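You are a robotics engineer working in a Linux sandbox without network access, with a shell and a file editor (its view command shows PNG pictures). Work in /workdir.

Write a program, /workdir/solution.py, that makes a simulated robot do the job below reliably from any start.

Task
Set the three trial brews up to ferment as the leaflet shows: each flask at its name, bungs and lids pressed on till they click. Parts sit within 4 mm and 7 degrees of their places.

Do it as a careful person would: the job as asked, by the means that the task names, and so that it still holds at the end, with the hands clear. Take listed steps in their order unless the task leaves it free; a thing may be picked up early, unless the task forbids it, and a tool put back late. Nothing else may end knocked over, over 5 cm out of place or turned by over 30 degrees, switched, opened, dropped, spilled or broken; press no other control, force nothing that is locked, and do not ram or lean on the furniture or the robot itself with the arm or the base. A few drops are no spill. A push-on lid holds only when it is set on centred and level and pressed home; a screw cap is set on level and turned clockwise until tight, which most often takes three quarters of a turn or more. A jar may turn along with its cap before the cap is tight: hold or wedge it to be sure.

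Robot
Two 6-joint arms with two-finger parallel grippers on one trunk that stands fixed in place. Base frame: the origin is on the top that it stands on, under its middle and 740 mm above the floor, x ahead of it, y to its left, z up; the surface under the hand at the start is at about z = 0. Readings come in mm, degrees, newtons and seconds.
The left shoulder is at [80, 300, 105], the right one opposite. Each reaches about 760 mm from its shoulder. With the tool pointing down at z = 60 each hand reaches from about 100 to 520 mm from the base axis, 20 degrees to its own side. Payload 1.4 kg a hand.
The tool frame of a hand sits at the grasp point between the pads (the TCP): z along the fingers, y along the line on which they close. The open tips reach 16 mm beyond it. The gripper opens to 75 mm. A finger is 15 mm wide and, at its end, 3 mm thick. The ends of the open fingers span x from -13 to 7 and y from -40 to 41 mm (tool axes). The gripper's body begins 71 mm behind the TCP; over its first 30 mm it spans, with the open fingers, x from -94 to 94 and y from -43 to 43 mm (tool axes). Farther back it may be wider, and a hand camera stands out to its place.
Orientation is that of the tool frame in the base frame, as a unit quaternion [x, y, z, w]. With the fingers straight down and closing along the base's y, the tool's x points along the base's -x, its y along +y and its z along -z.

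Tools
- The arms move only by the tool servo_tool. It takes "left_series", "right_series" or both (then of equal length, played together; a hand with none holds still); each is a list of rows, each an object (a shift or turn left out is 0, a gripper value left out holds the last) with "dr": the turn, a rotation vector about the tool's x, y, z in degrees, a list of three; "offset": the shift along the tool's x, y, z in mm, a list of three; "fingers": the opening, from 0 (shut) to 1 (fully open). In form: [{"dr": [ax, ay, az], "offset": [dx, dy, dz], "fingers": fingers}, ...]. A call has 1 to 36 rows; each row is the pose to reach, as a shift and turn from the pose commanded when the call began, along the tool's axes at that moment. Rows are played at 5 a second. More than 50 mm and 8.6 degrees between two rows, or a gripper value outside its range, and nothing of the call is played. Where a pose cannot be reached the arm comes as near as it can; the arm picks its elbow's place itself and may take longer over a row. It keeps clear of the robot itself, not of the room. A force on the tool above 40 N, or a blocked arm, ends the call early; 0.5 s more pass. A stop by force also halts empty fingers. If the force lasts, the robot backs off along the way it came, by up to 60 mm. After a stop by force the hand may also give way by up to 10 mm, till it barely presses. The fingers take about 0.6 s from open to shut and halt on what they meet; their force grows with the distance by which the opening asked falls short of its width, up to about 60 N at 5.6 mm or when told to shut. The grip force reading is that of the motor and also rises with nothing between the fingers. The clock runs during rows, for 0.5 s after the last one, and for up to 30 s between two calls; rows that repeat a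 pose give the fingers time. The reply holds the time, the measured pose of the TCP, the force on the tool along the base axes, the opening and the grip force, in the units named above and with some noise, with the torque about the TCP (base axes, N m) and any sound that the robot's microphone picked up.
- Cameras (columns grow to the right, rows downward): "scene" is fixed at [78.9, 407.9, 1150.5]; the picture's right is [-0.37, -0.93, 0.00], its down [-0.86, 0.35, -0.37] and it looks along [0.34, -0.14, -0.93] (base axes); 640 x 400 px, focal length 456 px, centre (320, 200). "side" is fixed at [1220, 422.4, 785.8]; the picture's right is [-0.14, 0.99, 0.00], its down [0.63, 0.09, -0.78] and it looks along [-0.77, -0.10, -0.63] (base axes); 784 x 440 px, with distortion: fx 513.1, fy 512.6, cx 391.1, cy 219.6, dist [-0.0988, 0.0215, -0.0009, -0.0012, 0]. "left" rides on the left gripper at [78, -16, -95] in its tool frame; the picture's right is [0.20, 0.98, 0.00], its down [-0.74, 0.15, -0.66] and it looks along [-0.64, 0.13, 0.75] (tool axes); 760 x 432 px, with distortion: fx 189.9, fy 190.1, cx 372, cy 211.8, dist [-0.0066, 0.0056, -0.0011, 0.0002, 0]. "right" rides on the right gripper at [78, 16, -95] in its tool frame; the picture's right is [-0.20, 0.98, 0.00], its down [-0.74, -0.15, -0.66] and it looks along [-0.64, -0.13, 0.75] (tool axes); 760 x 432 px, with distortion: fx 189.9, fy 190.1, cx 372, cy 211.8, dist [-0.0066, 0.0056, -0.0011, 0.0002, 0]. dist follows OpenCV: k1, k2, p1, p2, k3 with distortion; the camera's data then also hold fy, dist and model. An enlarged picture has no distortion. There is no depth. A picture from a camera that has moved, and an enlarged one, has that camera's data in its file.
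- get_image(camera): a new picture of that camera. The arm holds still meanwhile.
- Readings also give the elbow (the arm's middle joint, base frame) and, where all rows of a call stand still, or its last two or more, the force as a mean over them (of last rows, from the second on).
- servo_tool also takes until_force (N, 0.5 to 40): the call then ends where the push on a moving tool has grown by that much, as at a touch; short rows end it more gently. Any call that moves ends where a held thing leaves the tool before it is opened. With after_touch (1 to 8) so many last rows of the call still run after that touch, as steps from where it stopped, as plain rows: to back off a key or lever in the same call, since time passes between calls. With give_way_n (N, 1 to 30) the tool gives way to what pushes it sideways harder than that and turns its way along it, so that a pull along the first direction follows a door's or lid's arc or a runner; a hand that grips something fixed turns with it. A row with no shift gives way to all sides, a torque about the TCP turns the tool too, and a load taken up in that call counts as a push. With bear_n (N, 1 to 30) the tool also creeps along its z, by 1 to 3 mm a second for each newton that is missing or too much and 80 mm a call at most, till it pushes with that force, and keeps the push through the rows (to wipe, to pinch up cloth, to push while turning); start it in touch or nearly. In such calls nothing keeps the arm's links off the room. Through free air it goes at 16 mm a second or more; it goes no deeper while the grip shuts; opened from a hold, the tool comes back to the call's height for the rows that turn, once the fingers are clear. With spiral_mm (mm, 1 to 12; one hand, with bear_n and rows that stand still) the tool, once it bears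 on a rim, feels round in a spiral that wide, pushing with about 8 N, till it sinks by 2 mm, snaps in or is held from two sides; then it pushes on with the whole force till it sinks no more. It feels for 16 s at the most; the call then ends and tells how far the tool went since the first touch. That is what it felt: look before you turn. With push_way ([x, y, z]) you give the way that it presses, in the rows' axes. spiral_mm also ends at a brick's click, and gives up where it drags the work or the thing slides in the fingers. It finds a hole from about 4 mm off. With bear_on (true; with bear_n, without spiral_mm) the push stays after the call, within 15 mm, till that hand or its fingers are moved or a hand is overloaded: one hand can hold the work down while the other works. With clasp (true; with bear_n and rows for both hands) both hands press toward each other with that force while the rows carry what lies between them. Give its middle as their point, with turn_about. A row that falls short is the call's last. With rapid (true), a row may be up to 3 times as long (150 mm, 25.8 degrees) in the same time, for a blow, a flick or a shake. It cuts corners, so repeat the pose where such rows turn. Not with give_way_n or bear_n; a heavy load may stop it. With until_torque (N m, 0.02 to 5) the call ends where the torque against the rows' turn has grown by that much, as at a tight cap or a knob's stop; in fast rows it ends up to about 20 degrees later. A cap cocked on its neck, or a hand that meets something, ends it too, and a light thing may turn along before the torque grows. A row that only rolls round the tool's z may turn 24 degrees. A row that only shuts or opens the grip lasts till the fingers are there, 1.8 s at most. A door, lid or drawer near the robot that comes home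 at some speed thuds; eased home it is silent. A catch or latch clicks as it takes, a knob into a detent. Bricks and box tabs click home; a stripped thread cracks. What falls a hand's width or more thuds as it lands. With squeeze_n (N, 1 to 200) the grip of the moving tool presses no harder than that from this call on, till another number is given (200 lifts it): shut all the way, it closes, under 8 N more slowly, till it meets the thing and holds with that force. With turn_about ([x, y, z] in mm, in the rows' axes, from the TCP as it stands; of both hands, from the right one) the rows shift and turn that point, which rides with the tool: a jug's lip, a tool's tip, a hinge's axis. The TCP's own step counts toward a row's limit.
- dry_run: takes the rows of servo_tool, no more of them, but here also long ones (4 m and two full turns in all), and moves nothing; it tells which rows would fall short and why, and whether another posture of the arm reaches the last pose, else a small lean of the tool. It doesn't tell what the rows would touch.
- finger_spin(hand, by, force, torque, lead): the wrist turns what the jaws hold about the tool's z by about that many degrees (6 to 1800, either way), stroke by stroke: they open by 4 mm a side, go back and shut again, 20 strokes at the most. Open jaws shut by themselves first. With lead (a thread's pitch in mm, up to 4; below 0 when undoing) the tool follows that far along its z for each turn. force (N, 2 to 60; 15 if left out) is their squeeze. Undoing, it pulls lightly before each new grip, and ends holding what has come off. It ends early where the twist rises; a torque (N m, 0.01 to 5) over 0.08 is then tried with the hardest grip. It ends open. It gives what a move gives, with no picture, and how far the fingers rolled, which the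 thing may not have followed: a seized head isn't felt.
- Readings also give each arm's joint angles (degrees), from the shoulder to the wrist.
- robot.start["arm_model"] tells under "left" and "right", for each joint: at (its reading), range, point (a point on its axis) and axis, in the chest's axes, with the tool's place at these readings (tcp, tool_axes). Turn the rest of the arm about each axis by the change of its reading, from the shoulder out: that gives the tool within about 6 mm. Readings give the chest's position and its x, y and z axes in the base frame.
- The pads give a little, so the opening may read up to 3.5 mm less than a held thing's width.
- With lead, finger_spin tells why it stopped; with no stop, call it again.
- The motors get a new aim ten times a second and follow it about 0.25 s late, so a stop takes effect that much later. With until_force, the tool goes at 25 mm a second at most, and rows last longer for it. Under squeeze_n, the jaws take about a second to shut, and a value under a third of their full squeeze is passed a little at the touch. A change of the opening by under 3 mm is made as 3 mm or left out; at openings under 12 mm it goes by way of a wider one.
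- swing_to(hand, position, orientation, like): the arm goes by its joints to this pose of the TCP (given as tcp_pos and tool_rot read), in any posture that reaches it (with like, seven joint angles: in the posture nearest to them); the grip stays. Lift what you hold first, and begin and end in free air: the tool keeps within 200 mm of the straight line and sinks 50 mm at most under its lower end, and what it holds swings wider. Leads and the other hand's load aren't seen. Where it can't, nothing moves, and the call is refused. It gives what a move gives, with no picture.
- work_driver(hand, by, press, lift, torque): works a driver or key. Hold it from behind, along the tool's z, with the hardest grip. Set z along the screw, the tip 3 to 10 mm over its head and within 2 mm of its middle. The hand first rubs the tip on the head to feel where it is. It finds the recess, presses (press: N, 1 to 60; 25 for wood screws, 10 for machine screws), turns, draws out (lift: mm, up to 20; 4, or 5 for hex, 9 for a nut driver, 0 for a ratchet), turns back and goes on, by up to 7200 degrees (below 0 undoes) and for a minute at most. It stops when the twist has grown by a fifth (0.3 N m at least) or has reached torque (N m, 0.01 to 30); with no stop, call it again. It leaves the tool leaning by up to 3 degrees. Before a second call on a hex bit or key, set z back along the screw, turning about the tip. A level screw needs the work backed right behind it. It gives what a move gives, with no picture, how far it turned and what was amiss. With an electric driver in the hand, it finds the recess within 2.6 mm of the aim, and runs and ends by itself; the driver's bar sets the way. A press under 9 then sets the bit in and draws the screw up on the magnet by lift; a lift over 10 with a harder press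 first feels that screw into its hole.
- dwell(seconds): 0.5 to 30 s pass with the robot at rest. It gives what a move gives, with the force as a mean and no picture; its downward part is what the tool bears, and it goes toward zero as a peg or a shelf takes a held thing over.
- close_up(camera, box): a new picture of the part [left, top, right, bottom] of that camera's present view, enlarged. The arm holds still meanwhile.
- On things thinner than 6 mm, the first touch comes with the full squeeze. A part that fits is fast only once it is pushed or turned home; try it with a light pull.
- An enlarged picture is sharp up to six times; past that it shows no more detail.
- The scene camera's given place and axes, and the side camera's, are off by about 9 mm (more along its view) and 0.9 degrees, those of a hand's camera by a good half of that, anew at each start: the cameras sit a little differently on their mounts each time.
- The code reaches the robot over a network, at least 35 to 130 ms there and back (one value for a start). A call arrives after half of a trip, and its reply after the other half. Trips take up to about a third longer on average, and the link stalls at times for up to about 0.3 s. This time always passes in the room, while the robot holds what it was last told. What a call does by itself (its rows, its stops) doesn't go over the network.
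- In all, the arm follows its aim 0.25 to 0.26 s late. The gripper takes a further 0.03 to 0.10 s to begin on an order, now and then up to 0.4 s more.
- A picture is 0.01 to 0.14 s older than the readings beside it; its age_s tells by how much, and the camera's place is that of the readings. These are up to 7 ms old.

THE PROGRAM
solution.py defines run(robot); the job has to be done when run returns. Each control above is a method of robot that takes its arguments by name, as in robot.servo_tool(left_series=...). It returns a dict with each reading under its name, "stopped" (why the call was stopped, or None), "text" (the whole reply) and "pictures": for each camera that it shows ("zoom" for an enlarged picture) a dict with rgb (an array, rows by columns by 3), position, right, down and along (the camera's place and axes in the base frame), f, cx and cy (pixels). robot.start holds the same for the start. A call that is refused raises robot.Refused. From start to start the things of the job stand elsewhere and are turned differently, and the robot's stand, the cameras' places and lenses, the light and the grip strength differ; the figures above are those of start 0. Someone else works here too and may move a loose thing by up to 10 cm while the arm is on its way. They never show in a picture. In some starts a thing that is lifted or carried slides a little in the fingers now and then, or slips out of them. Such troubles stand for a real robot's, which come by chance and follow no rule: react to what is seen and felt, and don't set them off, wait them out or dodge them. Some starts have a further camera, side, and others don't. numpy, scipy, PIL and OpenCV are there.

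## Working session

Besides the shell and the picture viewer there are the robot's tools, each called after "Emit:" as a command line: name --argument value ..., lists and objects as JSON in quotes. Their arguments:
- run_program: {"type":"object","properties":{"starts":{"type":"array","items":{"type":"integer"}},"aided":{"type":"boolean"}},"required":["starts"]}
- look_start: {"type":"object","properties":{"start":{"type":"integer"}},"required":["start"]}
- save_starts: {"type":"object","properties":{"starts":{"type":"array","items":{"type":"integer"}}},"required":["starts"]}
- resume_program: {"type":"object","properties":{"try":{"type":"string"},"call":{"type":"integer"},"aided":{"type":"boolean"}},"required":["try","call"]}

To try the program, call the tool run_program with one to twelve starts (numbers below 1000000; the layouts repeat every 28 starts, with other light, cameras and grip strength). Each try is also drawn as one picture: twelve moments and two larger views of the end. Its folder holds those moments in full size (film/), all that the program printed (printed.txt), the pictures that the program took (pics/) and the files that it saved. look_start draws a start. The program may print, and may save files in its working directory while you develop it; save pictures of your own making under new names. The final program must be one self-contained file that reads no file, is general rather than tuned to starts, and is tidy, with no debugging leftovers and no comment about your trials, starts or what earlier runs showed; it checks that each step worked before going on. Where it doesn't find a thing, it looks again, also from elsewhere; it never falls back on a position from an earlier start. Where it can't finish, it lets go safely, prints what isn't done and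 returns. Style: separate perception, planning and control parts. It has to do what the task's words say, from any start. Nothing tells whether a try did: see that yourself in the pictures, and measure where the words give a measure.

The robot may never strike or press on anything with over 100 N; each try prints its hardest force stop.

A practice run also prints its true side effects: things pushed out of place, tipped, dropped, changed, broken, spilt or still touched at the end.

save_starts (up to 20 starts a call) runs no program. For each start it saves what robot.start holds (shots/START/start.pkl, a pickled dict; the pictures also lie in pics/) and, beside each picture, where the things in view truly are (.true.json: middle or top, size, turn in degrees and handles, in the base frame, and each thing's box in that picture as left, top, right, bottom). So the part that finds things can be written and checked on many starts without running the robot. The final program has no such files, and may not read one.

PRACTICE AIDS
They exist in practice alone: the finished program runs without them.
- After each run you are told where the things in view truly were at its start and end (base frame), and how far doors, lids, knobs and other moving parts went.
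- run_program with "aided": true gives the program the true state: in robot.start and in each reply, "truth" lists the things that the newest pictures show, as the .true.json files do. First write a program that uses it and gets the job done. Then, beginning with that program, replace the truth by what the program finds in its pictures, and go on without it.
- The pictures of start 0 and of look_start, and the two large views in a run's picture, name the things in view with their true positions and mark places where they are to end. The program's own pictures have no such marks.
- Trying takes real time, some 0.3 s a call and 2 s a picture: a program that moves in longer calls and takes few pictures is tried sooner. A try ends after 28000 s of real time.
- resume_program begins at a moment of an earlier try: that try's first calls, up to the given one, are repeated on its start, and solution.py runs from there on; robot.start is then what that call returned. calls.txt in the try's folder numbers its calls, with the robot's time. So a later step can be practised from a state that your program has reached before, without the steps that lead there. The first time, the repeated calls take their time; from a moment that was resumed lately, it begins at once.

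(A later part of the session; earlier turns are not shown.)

```bash
cd /workdir && cat src/g_plan.py src/h_grips.py
```

```text
# ======================================================================================
# PLANNING: clearance
# ======================================================================================

class Fence:
    """The area that the arms keep over: where things and robot stood at first, and some way round,
    but not behind the leaflet, where there may be a wall."""

    def __init__(self, world, robot_points):
        points = np.concatenate([robot_points] + [apply(thing.pose, thing.shape.corners) for thing in world.things])
        lines = ConvexHull(points[:, :2]).equations
        allowance = 250.0
        if world.all("leaflet") and world.all("stand"):
            across = world.one("leaflet").pose[:2, 1]
            back = across * np.sign(across @ (world.one("leaflet").pose[:2, 3] - world.one("stand").pose[:2, 3]))
            allowance = np.where(lines[:, :2] @ back > 0.85, 25.0, allowance)
        self.normals, self.offsets = lines[:, :2], lines[:, 2] - allowance

    def gaps(self, balls):
        return -((balls[..., :2] @ self.normals.T + self.offsets).max(-1) + balls[..., 3]).max(-1)


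class Clearance:
    """How near an arm comes to everything else, for batches of tool poses."""

    FAR = 40.0
    FINGER_SKIN = [(s, hull.skin(14)) for s, hull in FINGER_HULLS]
    BODY_SKIN = GRIPPER_BODY.skin(28)

    def __init__(self, world, hand, opening, places=None, close=(), load=None):
        """places: poses that some things are to be taken at (None: gone); close: things that the
        fingertips, like the table, may come up to; load: points of a held thing in tool axes."""
        self.hand, self.fence, places = hand, world.fence, places or {}
        fingers = np.concatenate([points + (0, s * opening / 2, 0) for s, points in self.FINGER_SKIN])
        points = np.concatenate([fingers, self.BODY_SKIN] + ([] if load is None else [load]))
        self.tool = np.concatenate([np.c_[points, np.zeros(len(points))], camera_balls(hand.kinematics)])
        self.tips = np.zeros(len(self.tool) + len(LINK_BALLS), bool)
        self.tips[:len(fingers)] = bool(close) & (fingers[:, 2] > -45)
        self.own = np.arange(len(self.tips)) < len(self.tool)
        self.obstacles = [(hull, ~np.zeros_like(self.tips)) for hull in MAST]
        for thing in world.things:
            pose = places.get(thing, thing.pose)
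            if pose is not None and (thing in places or thing.parent is not hand):
                exposed = ~(self.tips & (thing in close))
                self.obstacles += [(hull.moved(pose), exposed) for hull in thing.shape.hulls]
        for other in world.hands.values():
            exposed = self.own | (other is not hand)
            self.obstacles += [(hull, exposed) for hull in foot_hulls(other.kinematics)]
            if other is not hand:
                tool = np.concatenate([fingers, self.BODY_SKIN, camera_balls(other.kinematics)[:, :3]])
                self.obstacles.append((Hull(apply(other.pose, tool)), exposed))
                self.other_balls = other.balls(other.posture)

    def gaps(self, poses, postures):
        tool = np.einsum("nij,mj->nmi", poses[:, :3, :3], self.tool[:, :3]) + poses[:, None, :3, 3]
        tool = np.concatenate([tool, np.broadcast_to(self.tool[:, 3:], tool.shape[:2] + (1,))], -1)
        links = self.hand.balls(postures)
        balls = np.concatenate([tool, links], 1)
        centres, radii = balls[..., :3], balls[..., 3]
        gaps = np.where(self.tips, self.FAR, np.minimum(centres[..., 2] - radii, self.FAR))
        for hull, exposed in self.obstacles:
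            low, high = hull.corners.min(0), hull.corners.max(0)
            near = exposed & (np.maximum(low - centres, centres - high).max(-1) < radii + self.FAR)
            if near.any():
                gaps[near] = np.minimum(gaps[near], hull.distance(centres[near]) - radii[near])
        sparse = balls[:, np.r_[0:len(self.tool):6, len(self.tool) - 6:balls.shape[1]]]
        upper_arm = self._ball_gaps(sparse[:, :-len(LINK_BALLS)], links[:, :5]) - 10
        other_arm = self._ball_gaps(sparse, self.other_balls[None]) - 25
        out = np.min([gaps.min(1), upper_arm, other_arm], axis=0)
        return out if self.fence is None else np.minimum(out, self.fence.gaps(sparse))

    @staticmethod
    def _ball_gaps(some, others):
        apart = np.linalg.norm(some[:, :, None, :3] - others[:, None, :, :3], axis=-1)
        return (apart - some[:, :, None, 3] - others[:, None, :, 3]).min((1, 2))

    def judge(self, poses):
        """The gap and the joints' room at each pose; both are below 0 where it can't be reached."""
        postures = self.hand.posture_for(poses)
        room = self.hand.room(postures)
        gaps, reached = np.full(len(poses), -1.0), np.flatnonzero(room > 0)
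        for batch in np.array_split(reached, 1 + len(reached) // 200):
            if len(batch):
                gaps[batch] = self.gaps(poses[batch], postures[batch])
        return gaps, room


# ======================================================================================
# PLANNING: ways through the air
# ======================================================================================

class Router:
    """Finds a way for a tool whose fingers stay level.

    A stance is (bearing, radius, height, heading less bearing, pitch), seen from the arm's foot.
    """

    SCALE = np.array([400.0, 1, 1, 220, 220])
    GAP = 22.0

    def __init__(self, clearance, rng, sway):
        """sway: how far the pitch may stray on the way."""
        self.clearance, self.rng, self.sway = clearance, rng, sway
        self.foot = clearance.hand.kinematics.base

    def stance(self, pose):
        x, y, z = pose[:3, 3] - self.foot
        bearing, heading = np.arctan2(y, x), heading_of(pose)
        return np.array([bearing, np.hypot(x, y), z, wrap(heading - bearing), np.arctan2(-pose[2, 0], -pose[2, 2])])

    def poses(self, stances):
        bearing, radius, height, swing, pitch = stances.T
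        positions = np.c_[radius * np.cos(bearing), radius * np.sin(bearing), height] + self.foot
        return frame(positions, tool_rotation(bearing + swing, pitch))

    def line(self, start, end, step):
        count = int(np.linalg.norm((end - start) * self.SCALE) / step) + 1
        return start + np.linspace(0, 1, count + 1)[:, None] * (end - start)

    def free(self, stances):
        """Near the way's ends, no more gap and room are asked for than the ends have."""
        gaps, room = self.clearance.judge(self.poses(stances))
        away = np.linalg.norm((stances[:, None] - self.ends) * self.SCALE, axis=-1)
        wanted_gap = np.minimum((self.end_gaps - 1.5 + 0.15 * away).min(1), self.gap)
        wanted_room = np.minimum((self.end_room - DEG + 0.02 * DEG * away).min(1), 3 * DEG)
        return (gaps >= wanted_gap) & (room >= wanted_room)

    def passable(self, start, end):
        return self.free(self.line(start, end, 14)).all()

    def way(self, start, end):
        """The corners of a free way between two poses, as stances."""
        self.ends = np.array([self.stance(start), self.stance(end)])
        self.end_gaps, self.end_room = self.clearance.judge(self.poses(self.ends))
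        for self.gap, count in ((self.GAP, 300), (self.GAP, 900), (0.5 * self.GAP, 1200)):
            if self.passable(*self.ends):
                return self.ends
            corners = self._search(np.vstack([self.ends, self._samples(count)]))
            if corners is not None:
                return self._straighten(corners)
        raise Failure("there is no free way for the arm")

    def _samples(self, count):
        share = np.clip(self.rng.uniform(-0.35, 1.35, (3 * count, 1)), 0, 1)
        scatter = self.rng.standard_normal((3 * count, 5)) * self.rng.uniform(0.1, 1, (3 * count, 1))
        stances = self.ends[0] + share * (self.ends[1] - self.ends[0]) + scatter * (0.35, 130, 0, 0.4, 0.35)
        stances[:, 2] += np.abs(scatter[:, 2]) * 170
        stances[:, 4] = np.clip(stances[:, 4], self.ends[:, 4].min() - self.sway, self.ends[:, 4].max() + self.sway)
        stances = stances[self.clearance.hand.room(self.clearance.hand.posture_for(self.poses(stances))) > 0][:count]
        return stances[self.free(stances)]

    def _search(self, nodes):
        """The shortest and lowest way over a graph whose edges are tested only when they are wanted."""
        scaled = nodes * self.SCALE
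        lengths = np.linalg.norm(scaled[:, None] - scaled, axis=-1)
        linked = lengths <= np.sort(lengths, axis=1)[:, [min(14, len(nodes) - 1)]]
        linked[:2] |= lengths[:2] < 200
        costs = lengths * (1 + (nodes[:, None, 2] + nodes[:, 2]) / 600) * (linked | linked.T)
        passed = set()
        for _ in range(250):
            before = dijkstra(costs, indices=1, return_predecessors=True)[1]
            if before[0] < 0:
                return None
            route = [0]
            while route[-1] != 1:
                route.append(before[route[-1]])
            for a, b in itertools.pairwise(route):
                if (a, b) not in passed and not self.passable(nodes[a], nodes[b]):
                    costs[a, b] = costs[b, a] = 0
                    break
                passed.add((a, b))
            else:
                return nodes[route]
        return None

    def _straighten(self, corners):
        kept = [0]
        while kept[-1] < len(corners) - 1:
            kept.append(next(k for k in range(len(corners) - 1, kept[-1], -1)
                             if k == kept[-1] + 1 or self.passable(corners[kept[-1]], corners[k])))
        return corners[kept]


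# ======================================================================================
# PLANNING: where things go, and how they are gripped on the way there
# ======================================================================================

class Hold:
    """How a kind of thing is held."""

    def __init__(self, height, depth, width, squeeze, weight=0.0):
        """height: of the point on its axis that lies depth beyond the TCP; squeeze and weight in N."""
        self.height, self.depth, self.width, self.squeeze, self.weight = height, depth, width, squeeze, weight
        self.opening = min(width + 26, OPEN)

    def tool(self, heading, pitch):
        """The tool's poses in the thing's axes."""
        rotation = tool_rotation(heading, pitch)
        return frame(self.height * UP - self.depth * rotation[..., 2], rotation)


class Press(Hold):
    """The lowest corners of the fingertips on the middle of a thing's top."""

    MOST = 30.0

    def __init__(self, height, opening):
        super().__init__(height, 16, opening, 0)
        self.opening = opening

    def tool(self, heading, pitch):
        return super().tool(heading, pitch) @ frame((-7, 0, 0))


PRESSES = {"bung": Press(28, 16), "lid": Press(12, 13)}
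HOLDS = {
    **{name: Hold(143, 0, 36, 50, weight=5.6) for name in BREWS},
    "water": Hold(108, 0, 52, 40, weight=2.0),
    "bung": Hold(28.5, 6, 38, 20),
    "cup": Hold(62, 0, 34, 12),
    "float": Hold(28, 6, 21, 10),
    "lid": Hold(15, 6, 42, 14),
    "tube": Hold(135, 0, 9.6, 20),
}


class Seat:
    """A place for a thing, in the axes of its base (None is the bench)."""

    def __init__(self, base, position, depth=0.0, drop=0.0, clicks=False, yaw=0.0):
        """depth: how far the thing goes in; drop: how far above its place it is let go."""
        self.base, self.local = base, upright(position, yaw)
        self.depth, self.drop, self.clicks = depth, drop, clicks
        self.hover = depth + (14.0 if base else 30.0)
        self.tip = np.zeros(3)
        self.bases = [base] if base else []

    @property
    def pose(self):
        return self.local if self.base is None else self.base.pose @ self.local


class TubeSeat(Seat):
    """The tube's short leg goes into a bung, and its long leg into the jar's lid."""

    COLLAR = np.array([TUBE_SPAN, 0, 116])

    def __init__(self, bung, jar):
        super().__init__(bung, (0, 0, bung.shape.height), depth=64)
        self.jar, self.bases, self.tip = jar, [bung, jar], np.array([TUBE_SPAN, 0, 96])

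    @property
    def pose(self):
        mouth = super().pose[:3, 3]
        x, y, _ = mouth - apply(self.jar.pose, self.jar.shape.height * UP)
        return upright(mouth, np.arctan2(y, x)) @ frame(-self.COLLAR)


def well_seat(stand, name):
    return Seat(stand, WELLS[name], depth=STAND_TOP - WELLS[name][2])


def bung_seat(flask):
    return Seat(flask, (0, 0, 139), depth=16, clicks=True)


def cup_seat(bung):
    return Seat(bung, (0, 0, 6), depth=22)


def float_seat(cup):
    return Seat(cup, (0, 0, 32), depth=52, drop=39)


def lid_seat(cup):
    return Seat(cup, (0, 0, 74), depth=10, clicks=True)


class Grip:
    """A way to have the tool at a thing, and the shift between there and free air."""

    def __init__(self, heading, pitch, away, score):
        self.heading, self.pitch, self.away, self.score = heading, pitch, away, score


class GripTable:
    """All grips of one hand on a thing at some pose, scored from 0 to 1; below 0 where they can't be had."""

    PITCHES = np.arange(15, 96, 5) * DEG
    HEADINGS = np.arange(48) * 7.5 * DEG          # in the thing's axes
    AWAYS = ((35, 30), (5, 45), (55, 8))          # back and up
    LEAST_GAP, LEAST_ROOM = 5.0, 2.5 * DEG

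    def __init__(self, world, hand, thing, hold, pose, rise, close, places=None):
        """rise: how far the thing must go straight up from there; close: what the fingertips may come up to."""
        places = places or {}
        self.pitch, own_heading = np.meshgrid(self.PITCHES, self.HEADINGS, indexing="ij")
        self.heading = own_heading + yaw_of(pose)
        self.tools = tools = upright(pose[:3, 3], yaw_of(pose)) @ hold.tool(own_heading, self.pitch)
        x, y, _ = pose[:3, 3] - hand.kinematics.base
        swing = np.abs(wrap(self.heading - np.arctan2(y, x)))
        usable = swing < 95 * DEG
        if thing.kind == "tube":
            usable &= np.cos(own_heading) > -0.45
        standing = Clearance(world, hand, hold.opening, {**places, thing: pose}, (thing, *close))
        lifted = Clearance(world, hand, hold.width, {**places, thing: None}, close)
        merit = self._merit(lifted, shifted(tools, rise * UP), usable)
        merit = np.minimum(merit, self._merit(standing, tools, merit >= 0))
        back = -turn(2, self.heading)[..., 0]
        aways = np.array([distance * back + height * UP for distance, height in self.AWAYS])
        merits = np.array([self._merit(standing, shifted(tools, away), merit >= 0) - 0.02 * k
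                           for k, away in enumerate(aways)])
        self.away = np.take_along_axis(aways, merits.argmax(0)[None, ..., None], 0)[0]
        merit = np.minimum(merit, merits.max(0))
        comfort = 1 - 0.15 * swing - 0.3 * np.abs(self.pitch - 35 * DEG)
        self.score = np.where(merit >= 0, (0.2 + 0.8 * merit) * comfort, -1)

    def _merit(self, clearance, poses, wanted):
        merit = np.full(wanted.shape, -1.0)
        gaps, room = clearance.judge(poses[wanted])
        merit[wanted] = np.minimum(np.minimum((gaps - self.LEAST_GAP) / 15, (room - self.LEAST_ROOM) / (7 * DEG)), 1)
        return merit

    def grip(self, index):
        return Grip(self.heading[index], self.pitch[index], self.away[index], self.score[index])


class Transfer:
    """The best way for one hand to take a thing and set it on a seat, with the same pitch at both ends."""

    def __init__(self, hand, thing, seat, taking, leaving):
        self.hand, self.thing, self.seat = hand, thing, seat
        takes, leaves = taking.score, leaving.score
        if thing.kind != "tube":
            takes, leaves = takes.max(1, keepdims=True), leaves.max(1, keepdims=True)
        scores = np.minimum(takes, leaves) + 0.2 * np.minimum(takes, leaves).clip(0) * np.maximum(takes, leaves)
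        pitch, heading = np.unravel_index(scores.argmax(), scores.shape)
        self.score = scores.max()
        self.take, self.leave = (table.grip((pitch, heading if thing.kind == "tube" else table.score[pitch].argmax()))
                                 for table in (taking, leaving))


class Planner:
    """Chooses hands, grips and orders."""

    GOOD = 0.35

    def __init__(self, world):
        self.world = world

    @staticmethod
    def rise(thing):
        """How far a thing must be lifted to be clear of what it stands in."""
        return {"cup": 40.0, "tube": 80.0}.get(thing.kind, 30.0 if thing.parent is None else 40.0)

    def taking(self, hand, thing, places=None):
        return GripTable(self.world, hand, thing, HOLDS[thing.kind], thing.pose, self.rise(thing), (), places)

    def leaving(self, hand, thing, seat, places=None):
        pose = shifted(seat.pose, seat.drop * UP)
        return GripTable(self.world, hand, thing, HOLDS[thing.kind], pose, seat.hover - seat.drop, seat.bases[:1], places)

    def pressing(self, hand, thing, seat):
        """The best way to press a thing home, such that the motors can aim as far ahead as that takes."""
        table = GripTable(self.world, hand, thing, PRESSES[thing.kind], seat.pose, 25, seat.bases)
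        for flat in np.argsort(-table.score, axis=None)[:np.count_nonzero(table.score >= 0)]:
            index = np.unravel_index(flat, table.score.shape)
            posture = hand.posture_for(table.tools[index])
            if hand.room(posture + hand.kinematics.lag_for(posture, -Press.MOST * UP)) > 2 * DEG:
                return table.grip(index)
        raise Failure(f"the hand can't be set on the {thing.kind} to press it")

    def direct(self, things, seat, places=None):
        """The best transfer of any of these like things to a seat."""
        transfers = []
        for hand in self.world.hands.values():
            leaving = self.leaving(hand, things[0], seat, places)
            if leaving.score.max() >= 0:
                transfers += [Transfer(hand, thing, seat, self.taking(hand, thing, places), leaving) for thing in things]
            if transfers and max(transfer.score for transfer in transfers) > self.GOOD:
                break
        return max(transfers, key=lambda transfer: transfer.score, default=None)
```

```bash
cd /workdir && cat src/i_control.py src/j_handle.py src/k_task.py tools/debug.py tools/build.sh tools/x1.py
```

```text
# ======================================================================================
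# CONTROL: moving a soft arm exactly
# ======================================================================================

class Stopped(Failure):
    """The robot ended a move early."""


class Arm:
    """Drives one arm. Goals are true poses; the commands lead them by what friction and load take away."""

    ROW_SHIFT, ROW_TURN, ROWS = 50.0, 8.6 * DEG, 36
    READING_WEIGHTS = 1 / np.array([0.1, 0.1, 0.1, 0.001, 0.001, 0.001]) ** 2

    def __init__(self, robot, world, side):
        self.robot, self.world, self.side = robot, world, side
        self.hand = world.hands[side]
        self.kinematics = self.hand.kinematics
        self.push = np.zeros(3)          # the force that the tool is to exert
        self.bias = np.zeros(6)          # what the last approaches fell short by
        self.clicked = False
        self._read(robot.start)
        self.hand.command = self.hand.read

    def _read(self, reply):
        """The joint angles are coarse; the tool's pose sharpens them."""
        posture = self.kinematics.from_reading(reply[self.side + "_joint angles"])
        tool, jacobian = self.kinematics.forward(posture), self.kinematics.jacobian(posture)
        turned = Rotation.from_quat(reply[self.side + "_tool_rot"]) * Rotation.from_matrix(tool[:3, :3].T)
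        miss = np.r_[reply[self.side + "_tcp_pos"] - tool[:3, 3], turned.as_rotvec()]
        weighted = jacobian.T * self.READING_WEIGHTS
        step = np.linalg.solve(weighted @ jacobian + np.eye(6) / (0.04 * DEG) ** 2, weighted @ miss)
        self.world.set_posture(self.hand, posture + step)
        self.hand.opening = reply[self.side + "_width"]
        self.clicked |= "click" in reply.get("text", "")

    def synchronise(self):
        """Makes the robot's commanded pose, from which rows are counted, a known one."""
        posture = self._commands([self.hand.posture], [np.zeros(6)])[0]
        tool = self.kinematics.forward(posture)
        self._read(self.robot.swing_to(hand=self.side, position=tool[:3, 3].tolist(),
                                       orientation=Rotation.from_matrix(tool[:3, :3]).as_quat().tolist(),
                                       like=self.kinematics.to_reading(posture)))
        self.hand.command = posture

    def _commands(self, postures, ways):
        """What to command to have true postures, with the joints moving the given ways (-1 to 1)."""
        commands = []
        for posture, way in zip(postures, ways):
            lag = self.kinematics.lag_for(posture, self.push)
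            lag += way * self.kinematics.friction(posture, lag) + self.bias
            commands.append(posture - self.hand.departure(posture - self.hand.errors[0], lag) + lag)
        return np.clip(commands, self.kinematics.low + 0.3 * DEG, self.kinematics.high - 0.3 * DEG)

    def _row_lengths(self, postures):
        """The steps between postures, as shares of the longest row."""
        tools = self.kinematics.forward(postures)
        shifts = np.linalg.norm(np.diff(tools[:, :3, 3], axis=0), axis=1)
        turns = Rotation.from_matrix(tools[:-1, :3, :3].transpose(0, 2, 1) @ tools[1:, :3, :3]).magnitude()
        return np.maximum(shifts / self.ROW_SHIFT, turns / self.ROW_TURN)

    def _play(self, commands, fingers=None, **options):
        path = np.vstack([self.hand.command, commands])
        path = np.concatenate([np.linspace(a, b, int(length / 0.9) + 2)[1:]
                               for (a, b), length in zip(itertools.pairwise(path), self._row_lengths(path))])
        for batch in np.array_split(path, 1 + (len(path) - 1) // self.ROWS):
            twists = [frame_to_twist(inverse(self.kinematics.forward(self.hand.command)) @ tool)
                      for tool in self.kinematics.forward(batch)]
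            rows = [{"offset": twist[:3].tolist(), "dr": np.degrees(twist[3:]).tolist()} for twist in twists]
            if fingers is not None:
                rows = [{**row, "fingers": fingers} for row in rows]
            reply = self.robot.servo_tool(**{self.side + "_series": rows}, **options)
            self.hand.command = batch[-1]
            self._read(reply)
            if reply["stopped"]:
                self.push, self.bias = np.zeros(3), np.zeros(6)
                self.synchronise()
                raise Stopped(reply["stopped"])

    def _postures(self, poses):
        postures = self.hand.posture_for(poses)
        if np.any(self.hand.room(postures) < -2 * DEG):
            raise Failure("the arm can't reach there")
        return postures

    def follow_postures(self, postures, pace):
        """Goes from where the arm is through true postures, easing in and out. pace: share of the longest row."""
        postures = np.vstack([self.hand.posture, postures])
        along = np.r_[0, np.cumsum(self._row_lengths(postures) + 1e-9)]
        count = int(along[-1] / pace) + 5
        steps = np.minimum(np.minimum(np.arange(count) + 1, count - 0.5 - np.arange(count)), 4)
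        marks = np.cumsum(steps) * along[-1] / steps.sum()
        rows, before = (np.array([np.interp(at, along, joint) for joint in postures.T]).T for at in (marks, marks - 0.2))
        self._play(self._commands(rows, np.tanh((rows - before) / (0.15 * DEG))))

    def follow(self, poses, pace):
        self.bias = np.zeros(6)
        self.follow_postures(self._postures(poses), pace)

    def glide(self, goal, pace=0.15):
        """Goes straight to a pose."""
        start = self.hand.pose
        twist = frame_to_twist(inverse(start) @ goal)
        shares = np.linspace(0, 1, int(np.linalg.norm(twist[:3]) / 8) + 2)[1:]
        self.follow_postures(self._postures(np.array([start @ twist_to_frame(s * twist) for s in shares])), pace)

    def rise(self, height):
        """Goes straight up to a height, leaning the tool out as far as the wrist needs."""
        start, postures = self.hand.pose, []
        leaned = frame(start[:3, 3], start[:3, :3] @ turn(1, -np.arange(60) * DEG))
        for lift in np.arange(5, height - start[2, 3], 5):
            choices = self.hand.posture_for(shifted(leaned, lift * UP))
            postures += list(choices[self.hand.room(choices) > 3 * DEG][:1])
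        if postures:
            self.follow_postures(postures, 0.4)

    def come_in(self, goal, start):
        """Backs off and brings every joint up to its goal from one side, so that friction acts as foreseen."""
        end, begin = self._postures(np.array([goal, start]))
        way = np.where(np.abs(end - begin) > 0.2 * DEG, np.sign(end - begin), 1)
        run = way * np.maximum(np.abs(end - begin), 0.7 * DEG)
        postures = end - run * np.array([1, 1, 0.75, 0.5, 0.3, 0.15, 0.05, 0])[:, None]
        self._play(self._commands(postures, [np.sign(postures[0] - self.hand.posture)] * 2 + [way] * 6))
        self.bias += 0.6 * np.clip(end - self.hand.posture, -1.5 * DEG, 1.5 * DEG)

    def bear(self, push, goal=None, rows=3):
        """Changes the force that the tool exerts, while it stays where it is or at a goal."""
        posture = self.hand.posture if goal is None else self._postures(goal)
        self.push = np.array(push, float)
        command = self._commands([posture], [np.zeros(6)])[0]
        self._play(np.vstack([np.linspace(self.hand.command, command, rows + 1)[1:], command]))

    def open(self, width):
        if abs(width - self.hand.opening) > 3:
            self._play([self.hand.command] * 3, fingers=float(np.clip(width / OPEN, 0, 1)))

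    def shut(self, squeeze):
        self._play([self.hand.command] * 4, fingers=0.0, squeeze_n=squeeze)


# ======================================================================================
# CONTROL: taking, placing and pressing, guided by the cameras
# ======================================================================================

class Lost(Failure):
    """A thing isn't where it was thought to be."""

    def __init__(self, thing):
        super().__init__(f"the {thing.kind} isn't where it was")
        self.thing = thing


class Handler:
    """Handles things with one arm."""

    NUDGED = spread((3, 3, 0.1), (0.1, 0.1, 1))
    SLID = spread(3, 5)

    def __init__(self, arm, eyes):
        self.arm, self.eyes, self.world, self.hand = arm, eyes, arm.world, arm.hand
        self.camera = eyes.cameras[arm.side]

    # ---------------------------------------------------------------- through the air

    def travel(self, goal):
        held = self.world.carried(self.hand)
        load = None if held is None else apply(held.local, held.shape.skin)
        liquid = held is not None and held.kind in VESSELS
        router = Router(Clearance(self.world, self.hand, self.hand.opening, load=load), self.eyes.rng,
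                        0 if liquid else 25 * DEG)
        corners = router.way(self.hand.pose, goal)
        stances = np.concatenate([router.line(a, b, 8)[1:] for a, b in itertools.pairwise(corners)])
        self.arm.follow(router.poses(stances), 0.45 if liquid else 0.7)

    def look_at(self, bodies, slacks, camera=None):
        """Measures bodies that may have shifted by slacks; gives those that were seen."""
        camera = camera or self.camera
        picture = self.eyes.close_up(camera, bodies)
        return [body for body, slack in zip(bodies, slacks)
                if picture is not None and self.eyes.track(camera, picture, body, slack)]

    # ---------------------------------------------------------------- taking

    def take(self, thing, grip):
        hold = HOLDS[thing.kind]

        def goal():
            pose = thing.pose
            heading = grip.heading - yaw_of(pose)
            return pose @ hold.tool(heading, grip.pitch)

        self.arm.open(hold.opening)
        self.travel(shifted(goal(), grip.away))
        self.eyes.look_round(self.camera)
        if not self.look_at([thing], [self.NUDGED]):
            raise Lost(thing)
        self.arm.glide(shifted(goal(), 0.35 * grip.away))
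        for _ in range(4):
            self.arm.come_in(goal(), shifted(goal(), 0.25 * grip.away))
            if not self.look_at([thing], [self.NUDGED]):
                self.arm.glide(shifted(self.hand.pose, grip.away))
                raise Lost(thing)
            if np.linalg.norm(goal()[:3, 3] - self.hand.pose[:3, 3]) < 2:
                break
        self.arm.shut(hold.squeeze)
        if not 0.85 * hold.width - 4.5 < self.hand.opening < hold.width + 4:
            self.arm.open(hold.opening)
            self.arm.glide(shifted(self.hand.pose, grip.away))
            raise Lost(thing)
        rise = Planner.rise(thing)
        self.world.attach(thing, self.hand)
        self.world.loosen(thing, spread((1.5, 1.5, 0.7), (1, 1, 3)))
        self.arm.bias = np.zeros(6)
        if hold.weight:
            self.arm.bear(hold.weight * UP)
        self.arm.glide(shifted(self.hand.pose, rise * UP))
        self.look_at([thing], [self.SLID])

    # ---------------------------------------------------------------- placing

    def over(self, thing, seat, grip, height):
        """The tool's pose that has the held thing at some height over its seat."""
        place, tool = seat.pose @ frame(height * UP), inverse(thing.local)
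        turned = 0 if thing.kind == "tube" else grip.heading - heading_of(place @ tool)
        return place @ upright((0, 0, 0), turned) @ tool

    @staticmethod
    def offset(thing, seat):
        """Where the thing's tip is, counted from where it is to be."""
        return apply(inverse(seat.pose) @ thing.pose, seat.tip) - seat.tip

    def align(self, thing, seat, grip):
        bodies, slacks = [thing, *seat.bases], [self.SLID] + [self.NUDGED] * len(seat.bases)
        self.eyes.look_round(self.camera)
        self.look_at(bodies, slacks, self.eyes.fixed[0])
        self.look_at(bodies, slacks)
        for _ in range(5):
            self.arm.come_in(self.over(thing, seat, grip, seat.hover - 6), self.over(thing, seat, grip, seat.hover + 4))
            self.look_at(bodies, slacks)
            if np.linalg.norm(self.offset(thing, seat)[:2]) < 1:
                return

    def lower(self, thing, seat, grip):
        top = seat.hover - 6
        for height in np.linspace(top, seat.drop, int((top - seat.drop) / 12) + 2)[1:]:
            self.arm.glide(self.over(thing, seat, grip, height), 0.08)
        self.arm.bear((0, 0, 0 if seat.drop else -2), rows=4)

    def put(self, thing, seat, grip):
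        hold = HOLDS[thing.kind]
        self.travel(self.over(thing, seat, grip, seat.hover + 4))
        self.align(thing, seat, grip)
        self.lower(thing, seat, grip)
        self.arm.bear((0, 0, 0))
        self.arm.open(hold.opening)
        self.world.attach(thing, seat.base)
        self.world.reset(thing, shifted(thing.local, -seat.drop * UP), seat.base, spread(2, 2))
        self.arm.bias = np.zeros(6)
        self.arm.glide(shifted(self.hand.pose, grip.away))
        self.look_at([thing, *seat.bases], [self.SLID] + [self.NUDGED] * len(seat.bases))


    # ---------------------------------------------------------------- pressing

    def press(self, thing, seat, grip):
        press = PRESSES[thing.kind]

        def goal(height):
            top = apply(thing.pose, press.height * UP)
            return upright(top + (height - press.height) * UP) @ press.tool(grip.heading, grip.pitch)

        self.arm.open(press.opening)
        self.travel(goal(25))
        self.look_at([thing], [self.SLID])
        for _ in range(3):
            self.arm.come_in(goal(5), goal(15))
            self.look_at([thing], [self.SLID])
            if np.linalg.norm((goal(5) - self.hand.pose)[:2, 3]) < 1.5:
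                break
        self.arm.glide(goal(0), 0.08)
        self.arm.clicked = False
        for force in np.arange(3, Press.MOST + 1, 3):
            self.arm.bear(-force * UP, goal((self.hand.pose - goal(0))[2, 3]))
            if self.arm.clicked:
                break
        self.arm.bear((0, 0, 0), rows=4)
        self.arm.glide(shifted(self.hand.pose, 25 * UP))
        self.look_at([thing, *seat.bases], [self.SLID, self.NUDGED])


# ======================================================================================
# TASK
# ======================================================================================

AIRLOCKED = ("cider", "plum")
STEPS = ([(name, name) for name in VESSELS[::-1]] + [("bung", name) for name in BREWS[::-1]]
         + [(kind, name) for kind in ("cup", "float", "lid") for name in AIRLOCKED[::-1]] + [("tube", "ginger")])
LOOKOUT = np.array([0, -5, -25, -9, 0, 0]) * DEG


class Job:
    def __init__(self, robot):
        self.world = World()
        self.arms = {side: Arm(robot, self.world, side) for side in self.world.hands}
        self.eyes = Eyes(robot, self.world)
        self.finder, self.planner = Finder(self.eyes), Planner(self.world)
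        self.handlers = {arm.hand: Handler(arm, self.eyes) for arm in self.arms.values()}
        self.placed = {}

    def survey(self):
        for camera in self.eyes.fixed:
            self.eyes.balance_colours(camera, self.eyes.take(camera))
        for arm in self.arms.values():
            arm.synchronise()
            arm.rise(225)
            arm.follow_postures(np.linspace(arm.hand.posture, LOOKOUT + arm.hand.posture * np.eye(6)[0], 20), 0.6)
            camera = self.eyes.cameras[arm.side]
            self.eyes.balance_colours(camera, self.eyes.take(camera))
            self.eyes.find_fingers(camera)
        left = self.arms["left"]
        for bearing in (75, -35, 30):
            left.follow_postures(np.linspace(left.hand.posture, LOOKOUT + bearing * DEG * np.eye(6)[0], 40), 0.7)
            self.finder.search(self.eyes.fixed[0])
            self.eyes.look_round(self.eyes.cameras["left"])
        if self.finder.missing():
            raise Failure("not found: " + ", ".join(self.finder.missing()))

    def seat(self, kind, name):
        if kind in VESSELS:
            return well_seat(self.world.one("stand"), name)
        if kind == "bung":
            return bung_seat(self.placed[name, name])
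        if kind == "cup":
            return cup_seat(self.placed["bung", name])
        if kind == "tube":
            return TubeSeat(self.placed["bung", name], self.placed["water", "water"])
        return (float_seat if kind == "float" else lid_seat)(self.placed["cup", name])

    def step(self, kind, name):
        seat = self.seat(kind, name)
        things = [thing for thing in self.world.all(kind) if thing not in self.placed.values()]
        transfer = self.planner.direct(things, seat)
        handler = self.handlers[transfer.hand]
        handler.take(transfer.thing, transfer.take)
        handler.put(transfer.thing, seat, transfer.leave)
        if seat.clicks:
            handler.press(transfer.thing, seat, self.planner.pressing(transfer.hand, transfer.thing, seat))
        self.placed[kind, name] = transfer.thing

    def work(self):
        if not self.world.things:
            self.survey()
        for step in STEPS:
            if step not in self.placed:
                self.step(*step)


def run(robot):
    Job(robot).work()


# ---- development only ----
import pickle, time, traceback, os
np.set_printoptions(precision=1, suppress=True, linewidth=200)
_LOG = open('log.txt', 'w'); _T0 = time.time(); _DEPTH = [0]
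def log(*a): print(' ' * _DEPTH[0] + ' '.join(str(x) for x in a), file=_LOG, flush=True)
class Spy:
    def __init__(s, robot): s.r = robot; s.start = robot.start; s.Refused = robot.Refused; s.n = 0; s.t = 0; s.truth = robot.start.get('truth'); s.last = robot.start; s.wait = 0
    def __getattr__(s, name):
        def call(**kw):
            s.n += 1; t = time.time(); r = getattr(s.r, name)(**kw); s.wait += time.time() - t
            if 'time_s' in r: s.t = r['time_s']; s.last = r
            if r.get('truth'): s.truth = r['truth']
            odd = [l for l in r.get('text', '').split('\n') if any(w in l.lower() for w in ('sound', 'click', 'thud', 'short', 'stopped', 'left the'))]
            if odd: log('!!', s.n, odd)
            return r
        return call
def _name(x):
    if isinstance(x, Body): return x.kind
    if isinstance(x, (list, tuple)) and x and isinstance(x[0], Body): return '+'.join(b.kind for b in x)
    if isinstance(x, (str, int, float, bool)): return str(x)
    if isinstance(x, Grip): return f'h{np.degrees(wrap(x.heading)):.0f}/p{np.degrees(x.pitch):.0f}/s{x.score:.2f}'
    return ''
def trace(cls, name, after=None):
    if not hasattr(cls, name): return
    f = getattr(cls, name)
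    def g(self, *a, **k):
        if after is None: log(f'[{SPY.n} t{SPY.t:.0f}]', name, *[_name(x) for x in a]); _DEPTH[0] += 1
        try: r = f(self, *a, **k)
        except Failure as e: log('FAIL', name, e); raise
        finally:
            if after is None: _DEPTH[0] -= 1
        if after: after(self, r, *a, **k)
        return r
    setattr(cls, name, g)
def _miss(name):
    def f(self, r, goal, *a, **k):
        h = self.hand; log(f'[{SPY.n}]', name, 'miss', h.pose[:3, 3] - goal[:3, 3], 'dq', np.round(100 * np.degrees(h.posture - h.posture_for(goal))).astype(int), 'z', round(h.pose[2, 3], 1))
    return f
trace(Arm, 'glide', _miss('glide')); trace(Arm, 'come_in', _miss('come_in'))
trace(Arm, 'bear', lambda s, r, push, *a, **k: log(f'[{SPY.n}] bear', np.array(push), s.hand.pose[:3, 3], 'F', SPY.last[s.side + '_force']))
trace(Arm, 'shut', lambda s, r, *a: log(f'[{SPY.n}] shut', s.hand.opening, SPY.last[s.side + '_finger_force']))
_Q = []; _MOVES = []
_play = Arm._play
def play(self, commands, *a, **k):
    before = self.hand.read.copy(); held = self.world.carried(self.hand); prev = self.hand.command.copy()
    r = _play(self, commands, *a, **k)
    _MOVES.append(dict(n=SPY.n, side=self.side, before=before, read=self.hand.read.copy(), cmds=np.vstack([prev, commands]), push=self.push.copy(), held=held and held.kind, bias=self.bias.copy(), by=traceback.extract_stack()[-2].name))
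    return r
Arm._play = play
_sight = Eyes.sight
def sight(self, *a, **k):
    s = _sight(self, *a, **k); _Q.append('-' if s is None else f'{s.quality * 100:.0f}'); return s
Eyes.sight = sight
def _tracked(self, ok, camera, picture, body, slack):
    if body.kind != 'stand' or not ok: log(f'[{SPY.n}]', camera.kind, body.kind, ok, '/'.join(_Q[-2:]), 'local', body.local[:3, 3], 'tilt', round(np.degrees(tilt_of(body.pose)), 1))
trace(Eyes, 'track', _tracked)
trace(Eyes, 'look_round', lambda s, r, camera: log(f'[{SPY.n}] round', camera.kind, ''.join(b.kind[:2] + ' ' for b in r)))
trace(Eyes, 'find_fingers', lambda s, r, camera: log('fingers', camera.kind, r))
trace(Finder, '_fit', lambda s, r, camera, picture, kind, pose, *a: log(f'[{SPY.n}] fit', kind, pose[:2, 3].round(), None if r is None else (round(float(r.quality), 2), r.count)))
trace(Finder, 'search', lambda s, r, camera: log('missing', s.missing()))
def _lowered(self, r, thing, seat, *a):
    log('offset', self.offset(thing, seat), 'true', [(t['name'][:8], t['centre'], t['foot_top_z']) for t in SPY.truth or [] if np.linalg.norm(np.array(t['centre'][:2]) - thing.pose[:2, 3]) < 45])
trace(Handler, 'align', _lowered); trace(Handler, 'lower', _lowered)
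for _n in ('travel', 'take', 'put', 'align', 'lower', 'press'): trace(Handler, _n)
for _n in ('survey', 'step'): trace(Job, _n)
trace(Finder, 'find_again')
class _P(pickle.Pickler):
    def persistent_id(s, o):
        if o is SPY: return 'robot'
        for k, v in SHAPES.items():
            if o is v: return 'shape:' + k
        if isinstance(o, type) and globals().get(o.__name__) is o: return 'class:' + o.__name__
        if isinstance(o, np.ndarray) and o.ndim == 3 and o.shape[0] > 100: return 'none'
class _U(pickle.Unpickler):
    def persistent_load(s, p): return SPY if p == 'robot' else None if p == 'none' else SHAPES[p[6:]] if p[:6] == 'shape:' else globals()[p[6:]]
def _save(self, r, *a):
    with open(f'ck_{SPY.n}.pkl', 'wb') as f: _P(f).dump(self)
    log(f'== checkpoint {SPY.n} real {time.time() - _T0:.0f} wait {SPY.wait:.0f}')
    if STOP is not None and len(self.placed) >= STOP: raise SystemExit
trace(Job, 'survey', _save); trace(Job, 'step', _save)
_run = run
def run(robot):
    global SPY
    SPY = Spy(robot)
    try:
        if RESUME:
            SPY.n = int(RESUME.split('_')[-1][:-4]); job = _U(open(RESUME, 'rb')).load()
            (EXTRA or Job.work)(job)
        else: _run(SPY)
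    except SystemExit: pass
    except Exception: log(''.join(l for l in traceback.format_exc().splitlines(True) if ', in g' not in l and '^^' not in l and 'r = f(' not in l)); print(traceback.format_exc().strip().split('\n')[-1])
    pickle.dump(_MOVES, open('moves.pkl', 'wb'))
    print(f'calls {SPY.n} sim {SPY.t:.0f} real {time.time() - _T0:.0f} wait {SPY.wait:.0f}')
#!/bin/bash
# build.sh final | build.sh STOP [RESUME [extra.py]]
cd /workdir
cat src/[a-y]_*.py > solution.py
if [ "$1" != final ]; then
  printf '\nSTOP=%s; RESUME="%s"; EXTRA=None\n' "${1:-None}" "$2" >> solution.py
  cat tools/debug.py $3 >> solution.py
fi
python3 -m py_compile solution.py
def lower(self, thing, seat, grip):
    for height in (17, 11):
        self.arm.glide(self.over(thing, seat, grip, height), 0.08)
    self.arm.bias = np.zeros(6)
    for force in (1.5, 3, 6, 9, 12, 15, 18, 21, 24, 27, 30, 33):
        self.arm.bear(-force * UP, self.over(thing, seat, grip, self.offset(thing, seat)[2]))
        log('   off', self.offset(thing, seat), 'tilt', np.degrees(frame_to_twist(inverse(seat.pose) @ thing.pose @ upright((0,0,0), yaw_of(seat.pose) - yaw_of(thing.pose)))[3:5]))
        if force in (3, 12, 21) or self.arm.clicked:
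            self.look_at([thing], [self.SLID]); _lowered(self, None, thing, seat)
        if self.arm.clicked: break
    log(SPY.last['text'][-600:])
Handler.lower = lower
Handler.press = lambda *a: None
```

```bash
cd /workdir && ls runs/016_start0 runs/016_start0/pics | head -60; cat runs/016_start0/log.txt | cut -c1-220 | head -70
```

```text
runs/016_start0:
calls.txt
ck_222.pkl
film
film.png
log.txt
moves.pkl
pics
printed.txt
solution.py

runs/016_start0/pics:
211_zoom.json
211_zoom.png
213_left.json
213_left.png
214_zoom.json
214_zoom.png
218_zoom.json
218_zoom.png
221_zoom.json
221_zoom.png
223_left.json
223_left.png
224_zoom.json
224_zoom.png
225_zoom.json
225_zoom.png
228_zoom.json
228_zoom.png
230_zoom.json
230_zoom.png
232_zoom.json
232_zoom.png
234_zoom.json
234_zoom.png
236_zoom.json
236_zoom.png
242_zoom.json
242_zoom.png
246_zoom.json
246_zoom.png
250_zoom.json
250_zoom.png
259_zoom.json
259_zoom.png
[178 t0] step bung ginger
 [178 t0] take bung h-60/p35/s0.99
  [178 t0] travel 
  [180] round left ho tu wa cu cu li bu bu bu fl 
  [181] left bung True 80/77 local [273.4 -23.2   0.1] tilt 0.0
  [182] glide miss [ 1.1  1.6 -0.7] dq [22  2  7 10 15  3] z 43.3
  [183] come_in miss [-0.7  1.7 -0.7] dq [  9 -16  26  14 -13 -10] z 32.8
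  [184] left bung True 75/75 local [273.4 -23.2   0.2] tilt 0.0
  [185] shut 32.5 16.4
  [186] glide miss [ 0.8  2.  -2.5] dq [27 18 25 -4 -3 -3] z 61.5
  [187] left bung True 37/44 local [14.5  0.7 33.6] tilt 0.3
 [187 t263] put bung  h-27/p35/s0.99
  [187 t263] travel 
  [188 t267] align bung  h-27/p35/s0.99
   [189] round left ho tu pl ci gi wa cu cu 
   [190] scene bung False -/- local [14.5  0.8 33.6] tilt 0.7
   [190] scene ginger True 89/89 local [65.5  5.8  7.9] tilt 0.4
   [191] left bung True 41/48 local [12.   1.6 37. ] tilt 0.2
   [191] left ginger True 66/65 local [65.6  5.8  7.8] tilt 0.4
   [192] come_in miss [-1.3  0.4 -2.1] dq [ 4  6 24 19 -8 15] z 206.7
   [193] left bung True 49/49 local [11.8  1.7 37.2] tilt 0.7
   [193] left ginger True 64/64 local [65.7  5.8  7.8] tilt 0.3
   [194] come_in miss [ 0.5  1.7 -0.2] dq [ 38  23 -28  37 -19  -7] z 208.6
   [195] left bung True 46/46 local [11.8  1.7 37.2] tilt 0.5
   [195] left ginger True 63/63 local [65.7  5.9  7.7] tilt 0.3
   [196] come_in miss [-1.1 -2.   0.3] dq [-32  -1  -6   8 -17 -11] z 209.1
   [197] left bung True 47/46 local [11.9  1.7 37.1] tilt 0.3
   [197] left ginger True 65/65 local [65.7  5.9  7.7] tilt 0.3
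   [198] come_in miss [-0.3  1.8 -0.4] dq [24 -5  8 18  8 16] z 208.4
   [199] left bung True 47/47 local [11.9  1.7 37.2] tilt 0.5
   [199] left ginger True 63/63 local [65.7  5.9  7.7] tilt 0.3
   [200] come_in miss [ 0.2 -1.2  1. ] dq [-18   6 -22   2  -5 -23] z 209.7
   [201] left bung True 46/46 local [11.9  1.7 37.2] tilt 0.4
   [201] left ginger True 64/64 local [65.7  5.9  7.7] tilt 0.3
   offset [-1.1  1.1 24.9] true [('ginger b', [395.0, 162.0, 86.0], [8.0, 163.0]), ('bored bu', [386.0, 164.0, 190.0], [175.0, 204.0])]
  [202] glide miss [ 0.4 -0.8  1. ] dq [-23  27 -51  31  35  26] z 202.8
  [203] glide miss [-0.3 -0.2  1.4] dq [-15   2 -33  31  25  20] z 197.1
  [204] bear [-0.  -0.  -1.5] [380.1 165.3 197.1] F [0.3, -0.1, 1.9]
     off [ 0.1 -0.5 12.4] tilt [-0.   0.2]
  [205] bear [-0. -0. -3.] [380.  165.8 197.2] F [-0.6, -0.9, 2.8]
     off [ 0.3 -1.  12.4] tilt [0.  0.2]
  [206] left bung True 55/57 local [11.7  1.7 37.3] tilt 0.2
  offset [-0.7 -1.  12.2] true [('ginger b', [395.0, 162.0, 86.0], [8.0, 163.0]), ('bored bu', [386.0, 165.0, 177.0], [163.0, 192.0])]
  [207] bear [-0. -0. -6.] [379.3 163.8 196.9] F [-0.9, -0.3, 5.5]
     off [ 0.2  1.2 12.1] tilt [0.  0.2]
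  [208] bear [-0. -0. -9.] [379.7 165.  197. ] F [-0.3, -0.5, 9.1]
     off [ 0.3 -0.  12.2] tilt [0.2 0.2]
  [209] bear [ -0.  -0. -12.] [379.6 163.1 196.3] F [-1.4, 0.4, 9.4]
     off [-0.1  1.8 11.5] tilt [ 0.2 -0.1]
  [210] left bung True 55/60 local [11.6  1.7 37.4] tilt 0.3
  offset [-0.7  2.  11.7] true [('ginger b', [395.0, 162.0, 86.0], [8.0, 163.0]), ('bored bu', [386.0, 165.0, 177.0], [162.0, 192.0])]
  [211] bear [ -0.  -0. -15.] [379.1 164.  196.1] F [-0.4, -0.4, 15.0]
     off [ 0.6  1.2 11.2] tilt [ 0.3 -0.1]
  [212] bear [ -0.  -0. -18.] [379.9 165.2 196. ] F [-0.2, -0.7, 16.3]
     off [ 0.2 -0.2 11.1] tilt [ 0.4 -0.1]
  [213] bear [ -0.  -0. -21.] [378.6 163.5 191.5] F [-0.3, 0.6, 18.9]
     off [1.3 2.  6.5] tilt [ 0.4 -0.7]
  [214] left bung True 17/43 local [ 9.8  2.  34.6] tilt 3.1
  offset [0.5 1.6 9.8] true [('ginger b', [395.0, 162.0, 86.0], [8.0, 163.0]), ('bored bu', [386.0, 165.0, 177.0], [161.0, 192.0])]
  [215] bear [ -0.  -0. -24.] [377.6 163.9 185.9] F [2.5, -1.2, 22.0]
     off [1.2 1.5 4.6] tilt [ 1.1 -0.8]
  [216] bear [ -0.  -0. -27.] [370.9 168.6 172.5] F [2.1, -0.3, 23.4]
     off [10.7 -1.1 -9.4] tilt [ 0.4 -3.7]
  [217] bear [ -0.  -0. -30.] [370.3 167.1 172.1] F [-1.2, 1.1, 32.1]
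     off [ 9.9  0.6 -9.5] tilt [ 0.5 -2.1]
  [218] bear [ -0.  -0. -33.] [370.  167.  171.8] F [-1.6, 0.5, 34.8]
     off [ 9.9  0.9 -9.8] tilt [ 0.6 -1.8]
  
left_width: 31.1
left_finger_force: 18.5
```

View /workdir/start0/pics/000_side.png

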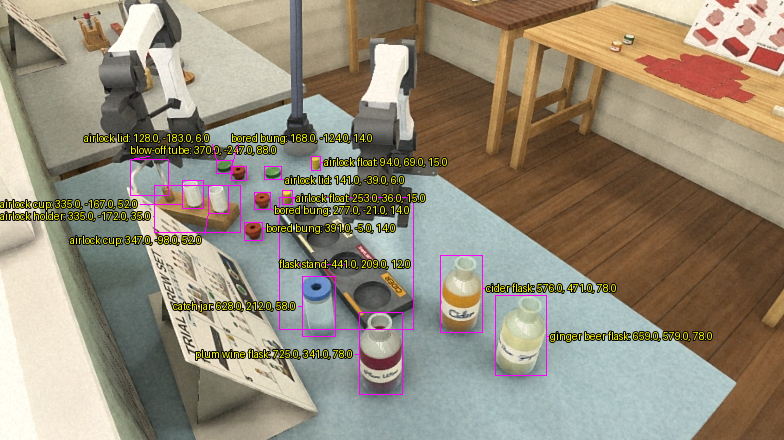

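```bash
cd /workdir && python3 tools/mont.py out/m.png 2 600 runs/016_start0/pics/218_zoom.png runs/016_start0/pics/221_zoom.png runs/016_start0/pics/225_zoom.png runs/016_start0/pics/242_zoom.png; cat tools/mont.py tools/dev.py
```

```text
import sys
from PIL import Image, ImageDraw
out=sys.argv[1]; cols=int(sys.argv[2]); w=int(sys.argv[3]); files=sys.argv[4:]
ims=[Image.open(f).convert('RGB') for f in files]
ims=[im.resize((w,int(im.height*w/im.width)),Image.LANCZOS) for im in ims]
h=max(im.height for im in ims)
rows=(len(ims)+cols-1)//cols
s=Image.new('RGB',(w*cols,h*rows))
for i,im in enumerate(ims):
    ImageDraw.Draw(im).text((4,4),files[i].split('/')[-1],fill=(255,0,255))
    s.paste(im,((i%cols)*w,(i//cols)*h))
s.save(out)
import sys,json,pickle,glob,time
exec(''.join(open(f).read() for f in sorted(glob.glob('/workdir/src/[a-y]_*.py'))))
np.set_printoptions(precision=2,suppress=True,linewidth=180)
def load(path):
    d=json.load(open(path[:-4]+'.json')); d['rgb']=cv2.imread(path)[:,:,::-1].copy(); return d
def draw(pic,items,scale=1,img=None):
    if img is None: img=cv2.resize(np.clip(pic.rgb,0,255).astype(np.uint8),None,fx=scale,fy=scale,interpolation=cv2.INTER_CUBIC)
    for shape,pose,col in items:
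        if shape.pieces:
            o=shape.outline(inverse(pose)[:3,3]); P=apply(pose,o.points[o.seen])
        else: P=apply(pose,shape.corners)
        P=P[pic.contains(P)]
        for u in (pic.project(P)+.5)*scale-.5: cv2.circle(img,(int(u[0]*16),int(u[1]*16)),16 if shape.pieces else 64,col,-1,cv2.LINE_AA,4)
    return img
def grid(imgs,cols,path,w=None):
    if w: imgs=[cv2.resize(i,(w,int(i.shape[0]*w/i.shape[1])),interpolation=cv2.INTER_AREA) for i in imgs]
    H=max(i.shape[0] for i in imgs);W=max(i.shape[1] for i in imgs);rows=(len(imgs)+cols-1)//cols
    s=np.zeros((H*rows,W*cols,3),np.uint8)
    for k,i in enumerate(imgs): s[k//cols*H:k//cols*H+i.shape[0],k%cols*W:k%cols*W+i.shape[1]]=i
    cv2.imwrite(path,s[:,:,::-1])
KIND={'flask stand':'stand','cider flask':'cider','plum wine flask':'plum','ginger beer flask':'ginger','catch jar':'water','airlock cup':'cup','airlock float':'float','bored bung':'bung','airlock lid':'lid','airlock holder':'holder','blow-off tube':'tube','leaflet':'leaflet'}
def true_bodies(s):
    sys.path.insert(0,'/workdir/tools'); from truth import things
    out=[]
    for t in things(s):
        k=KIND[t['name']]; y=t['yaw']*DEG; p=np.array([*t['centre'][:2],t['foot_top_z'][0]])
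        if k=='tube': y+=np.pi; p=p-46.3*np.array([np.cos(y),np.sin(y),0])
        out.append((k,upright(p,y)))
    return out
```

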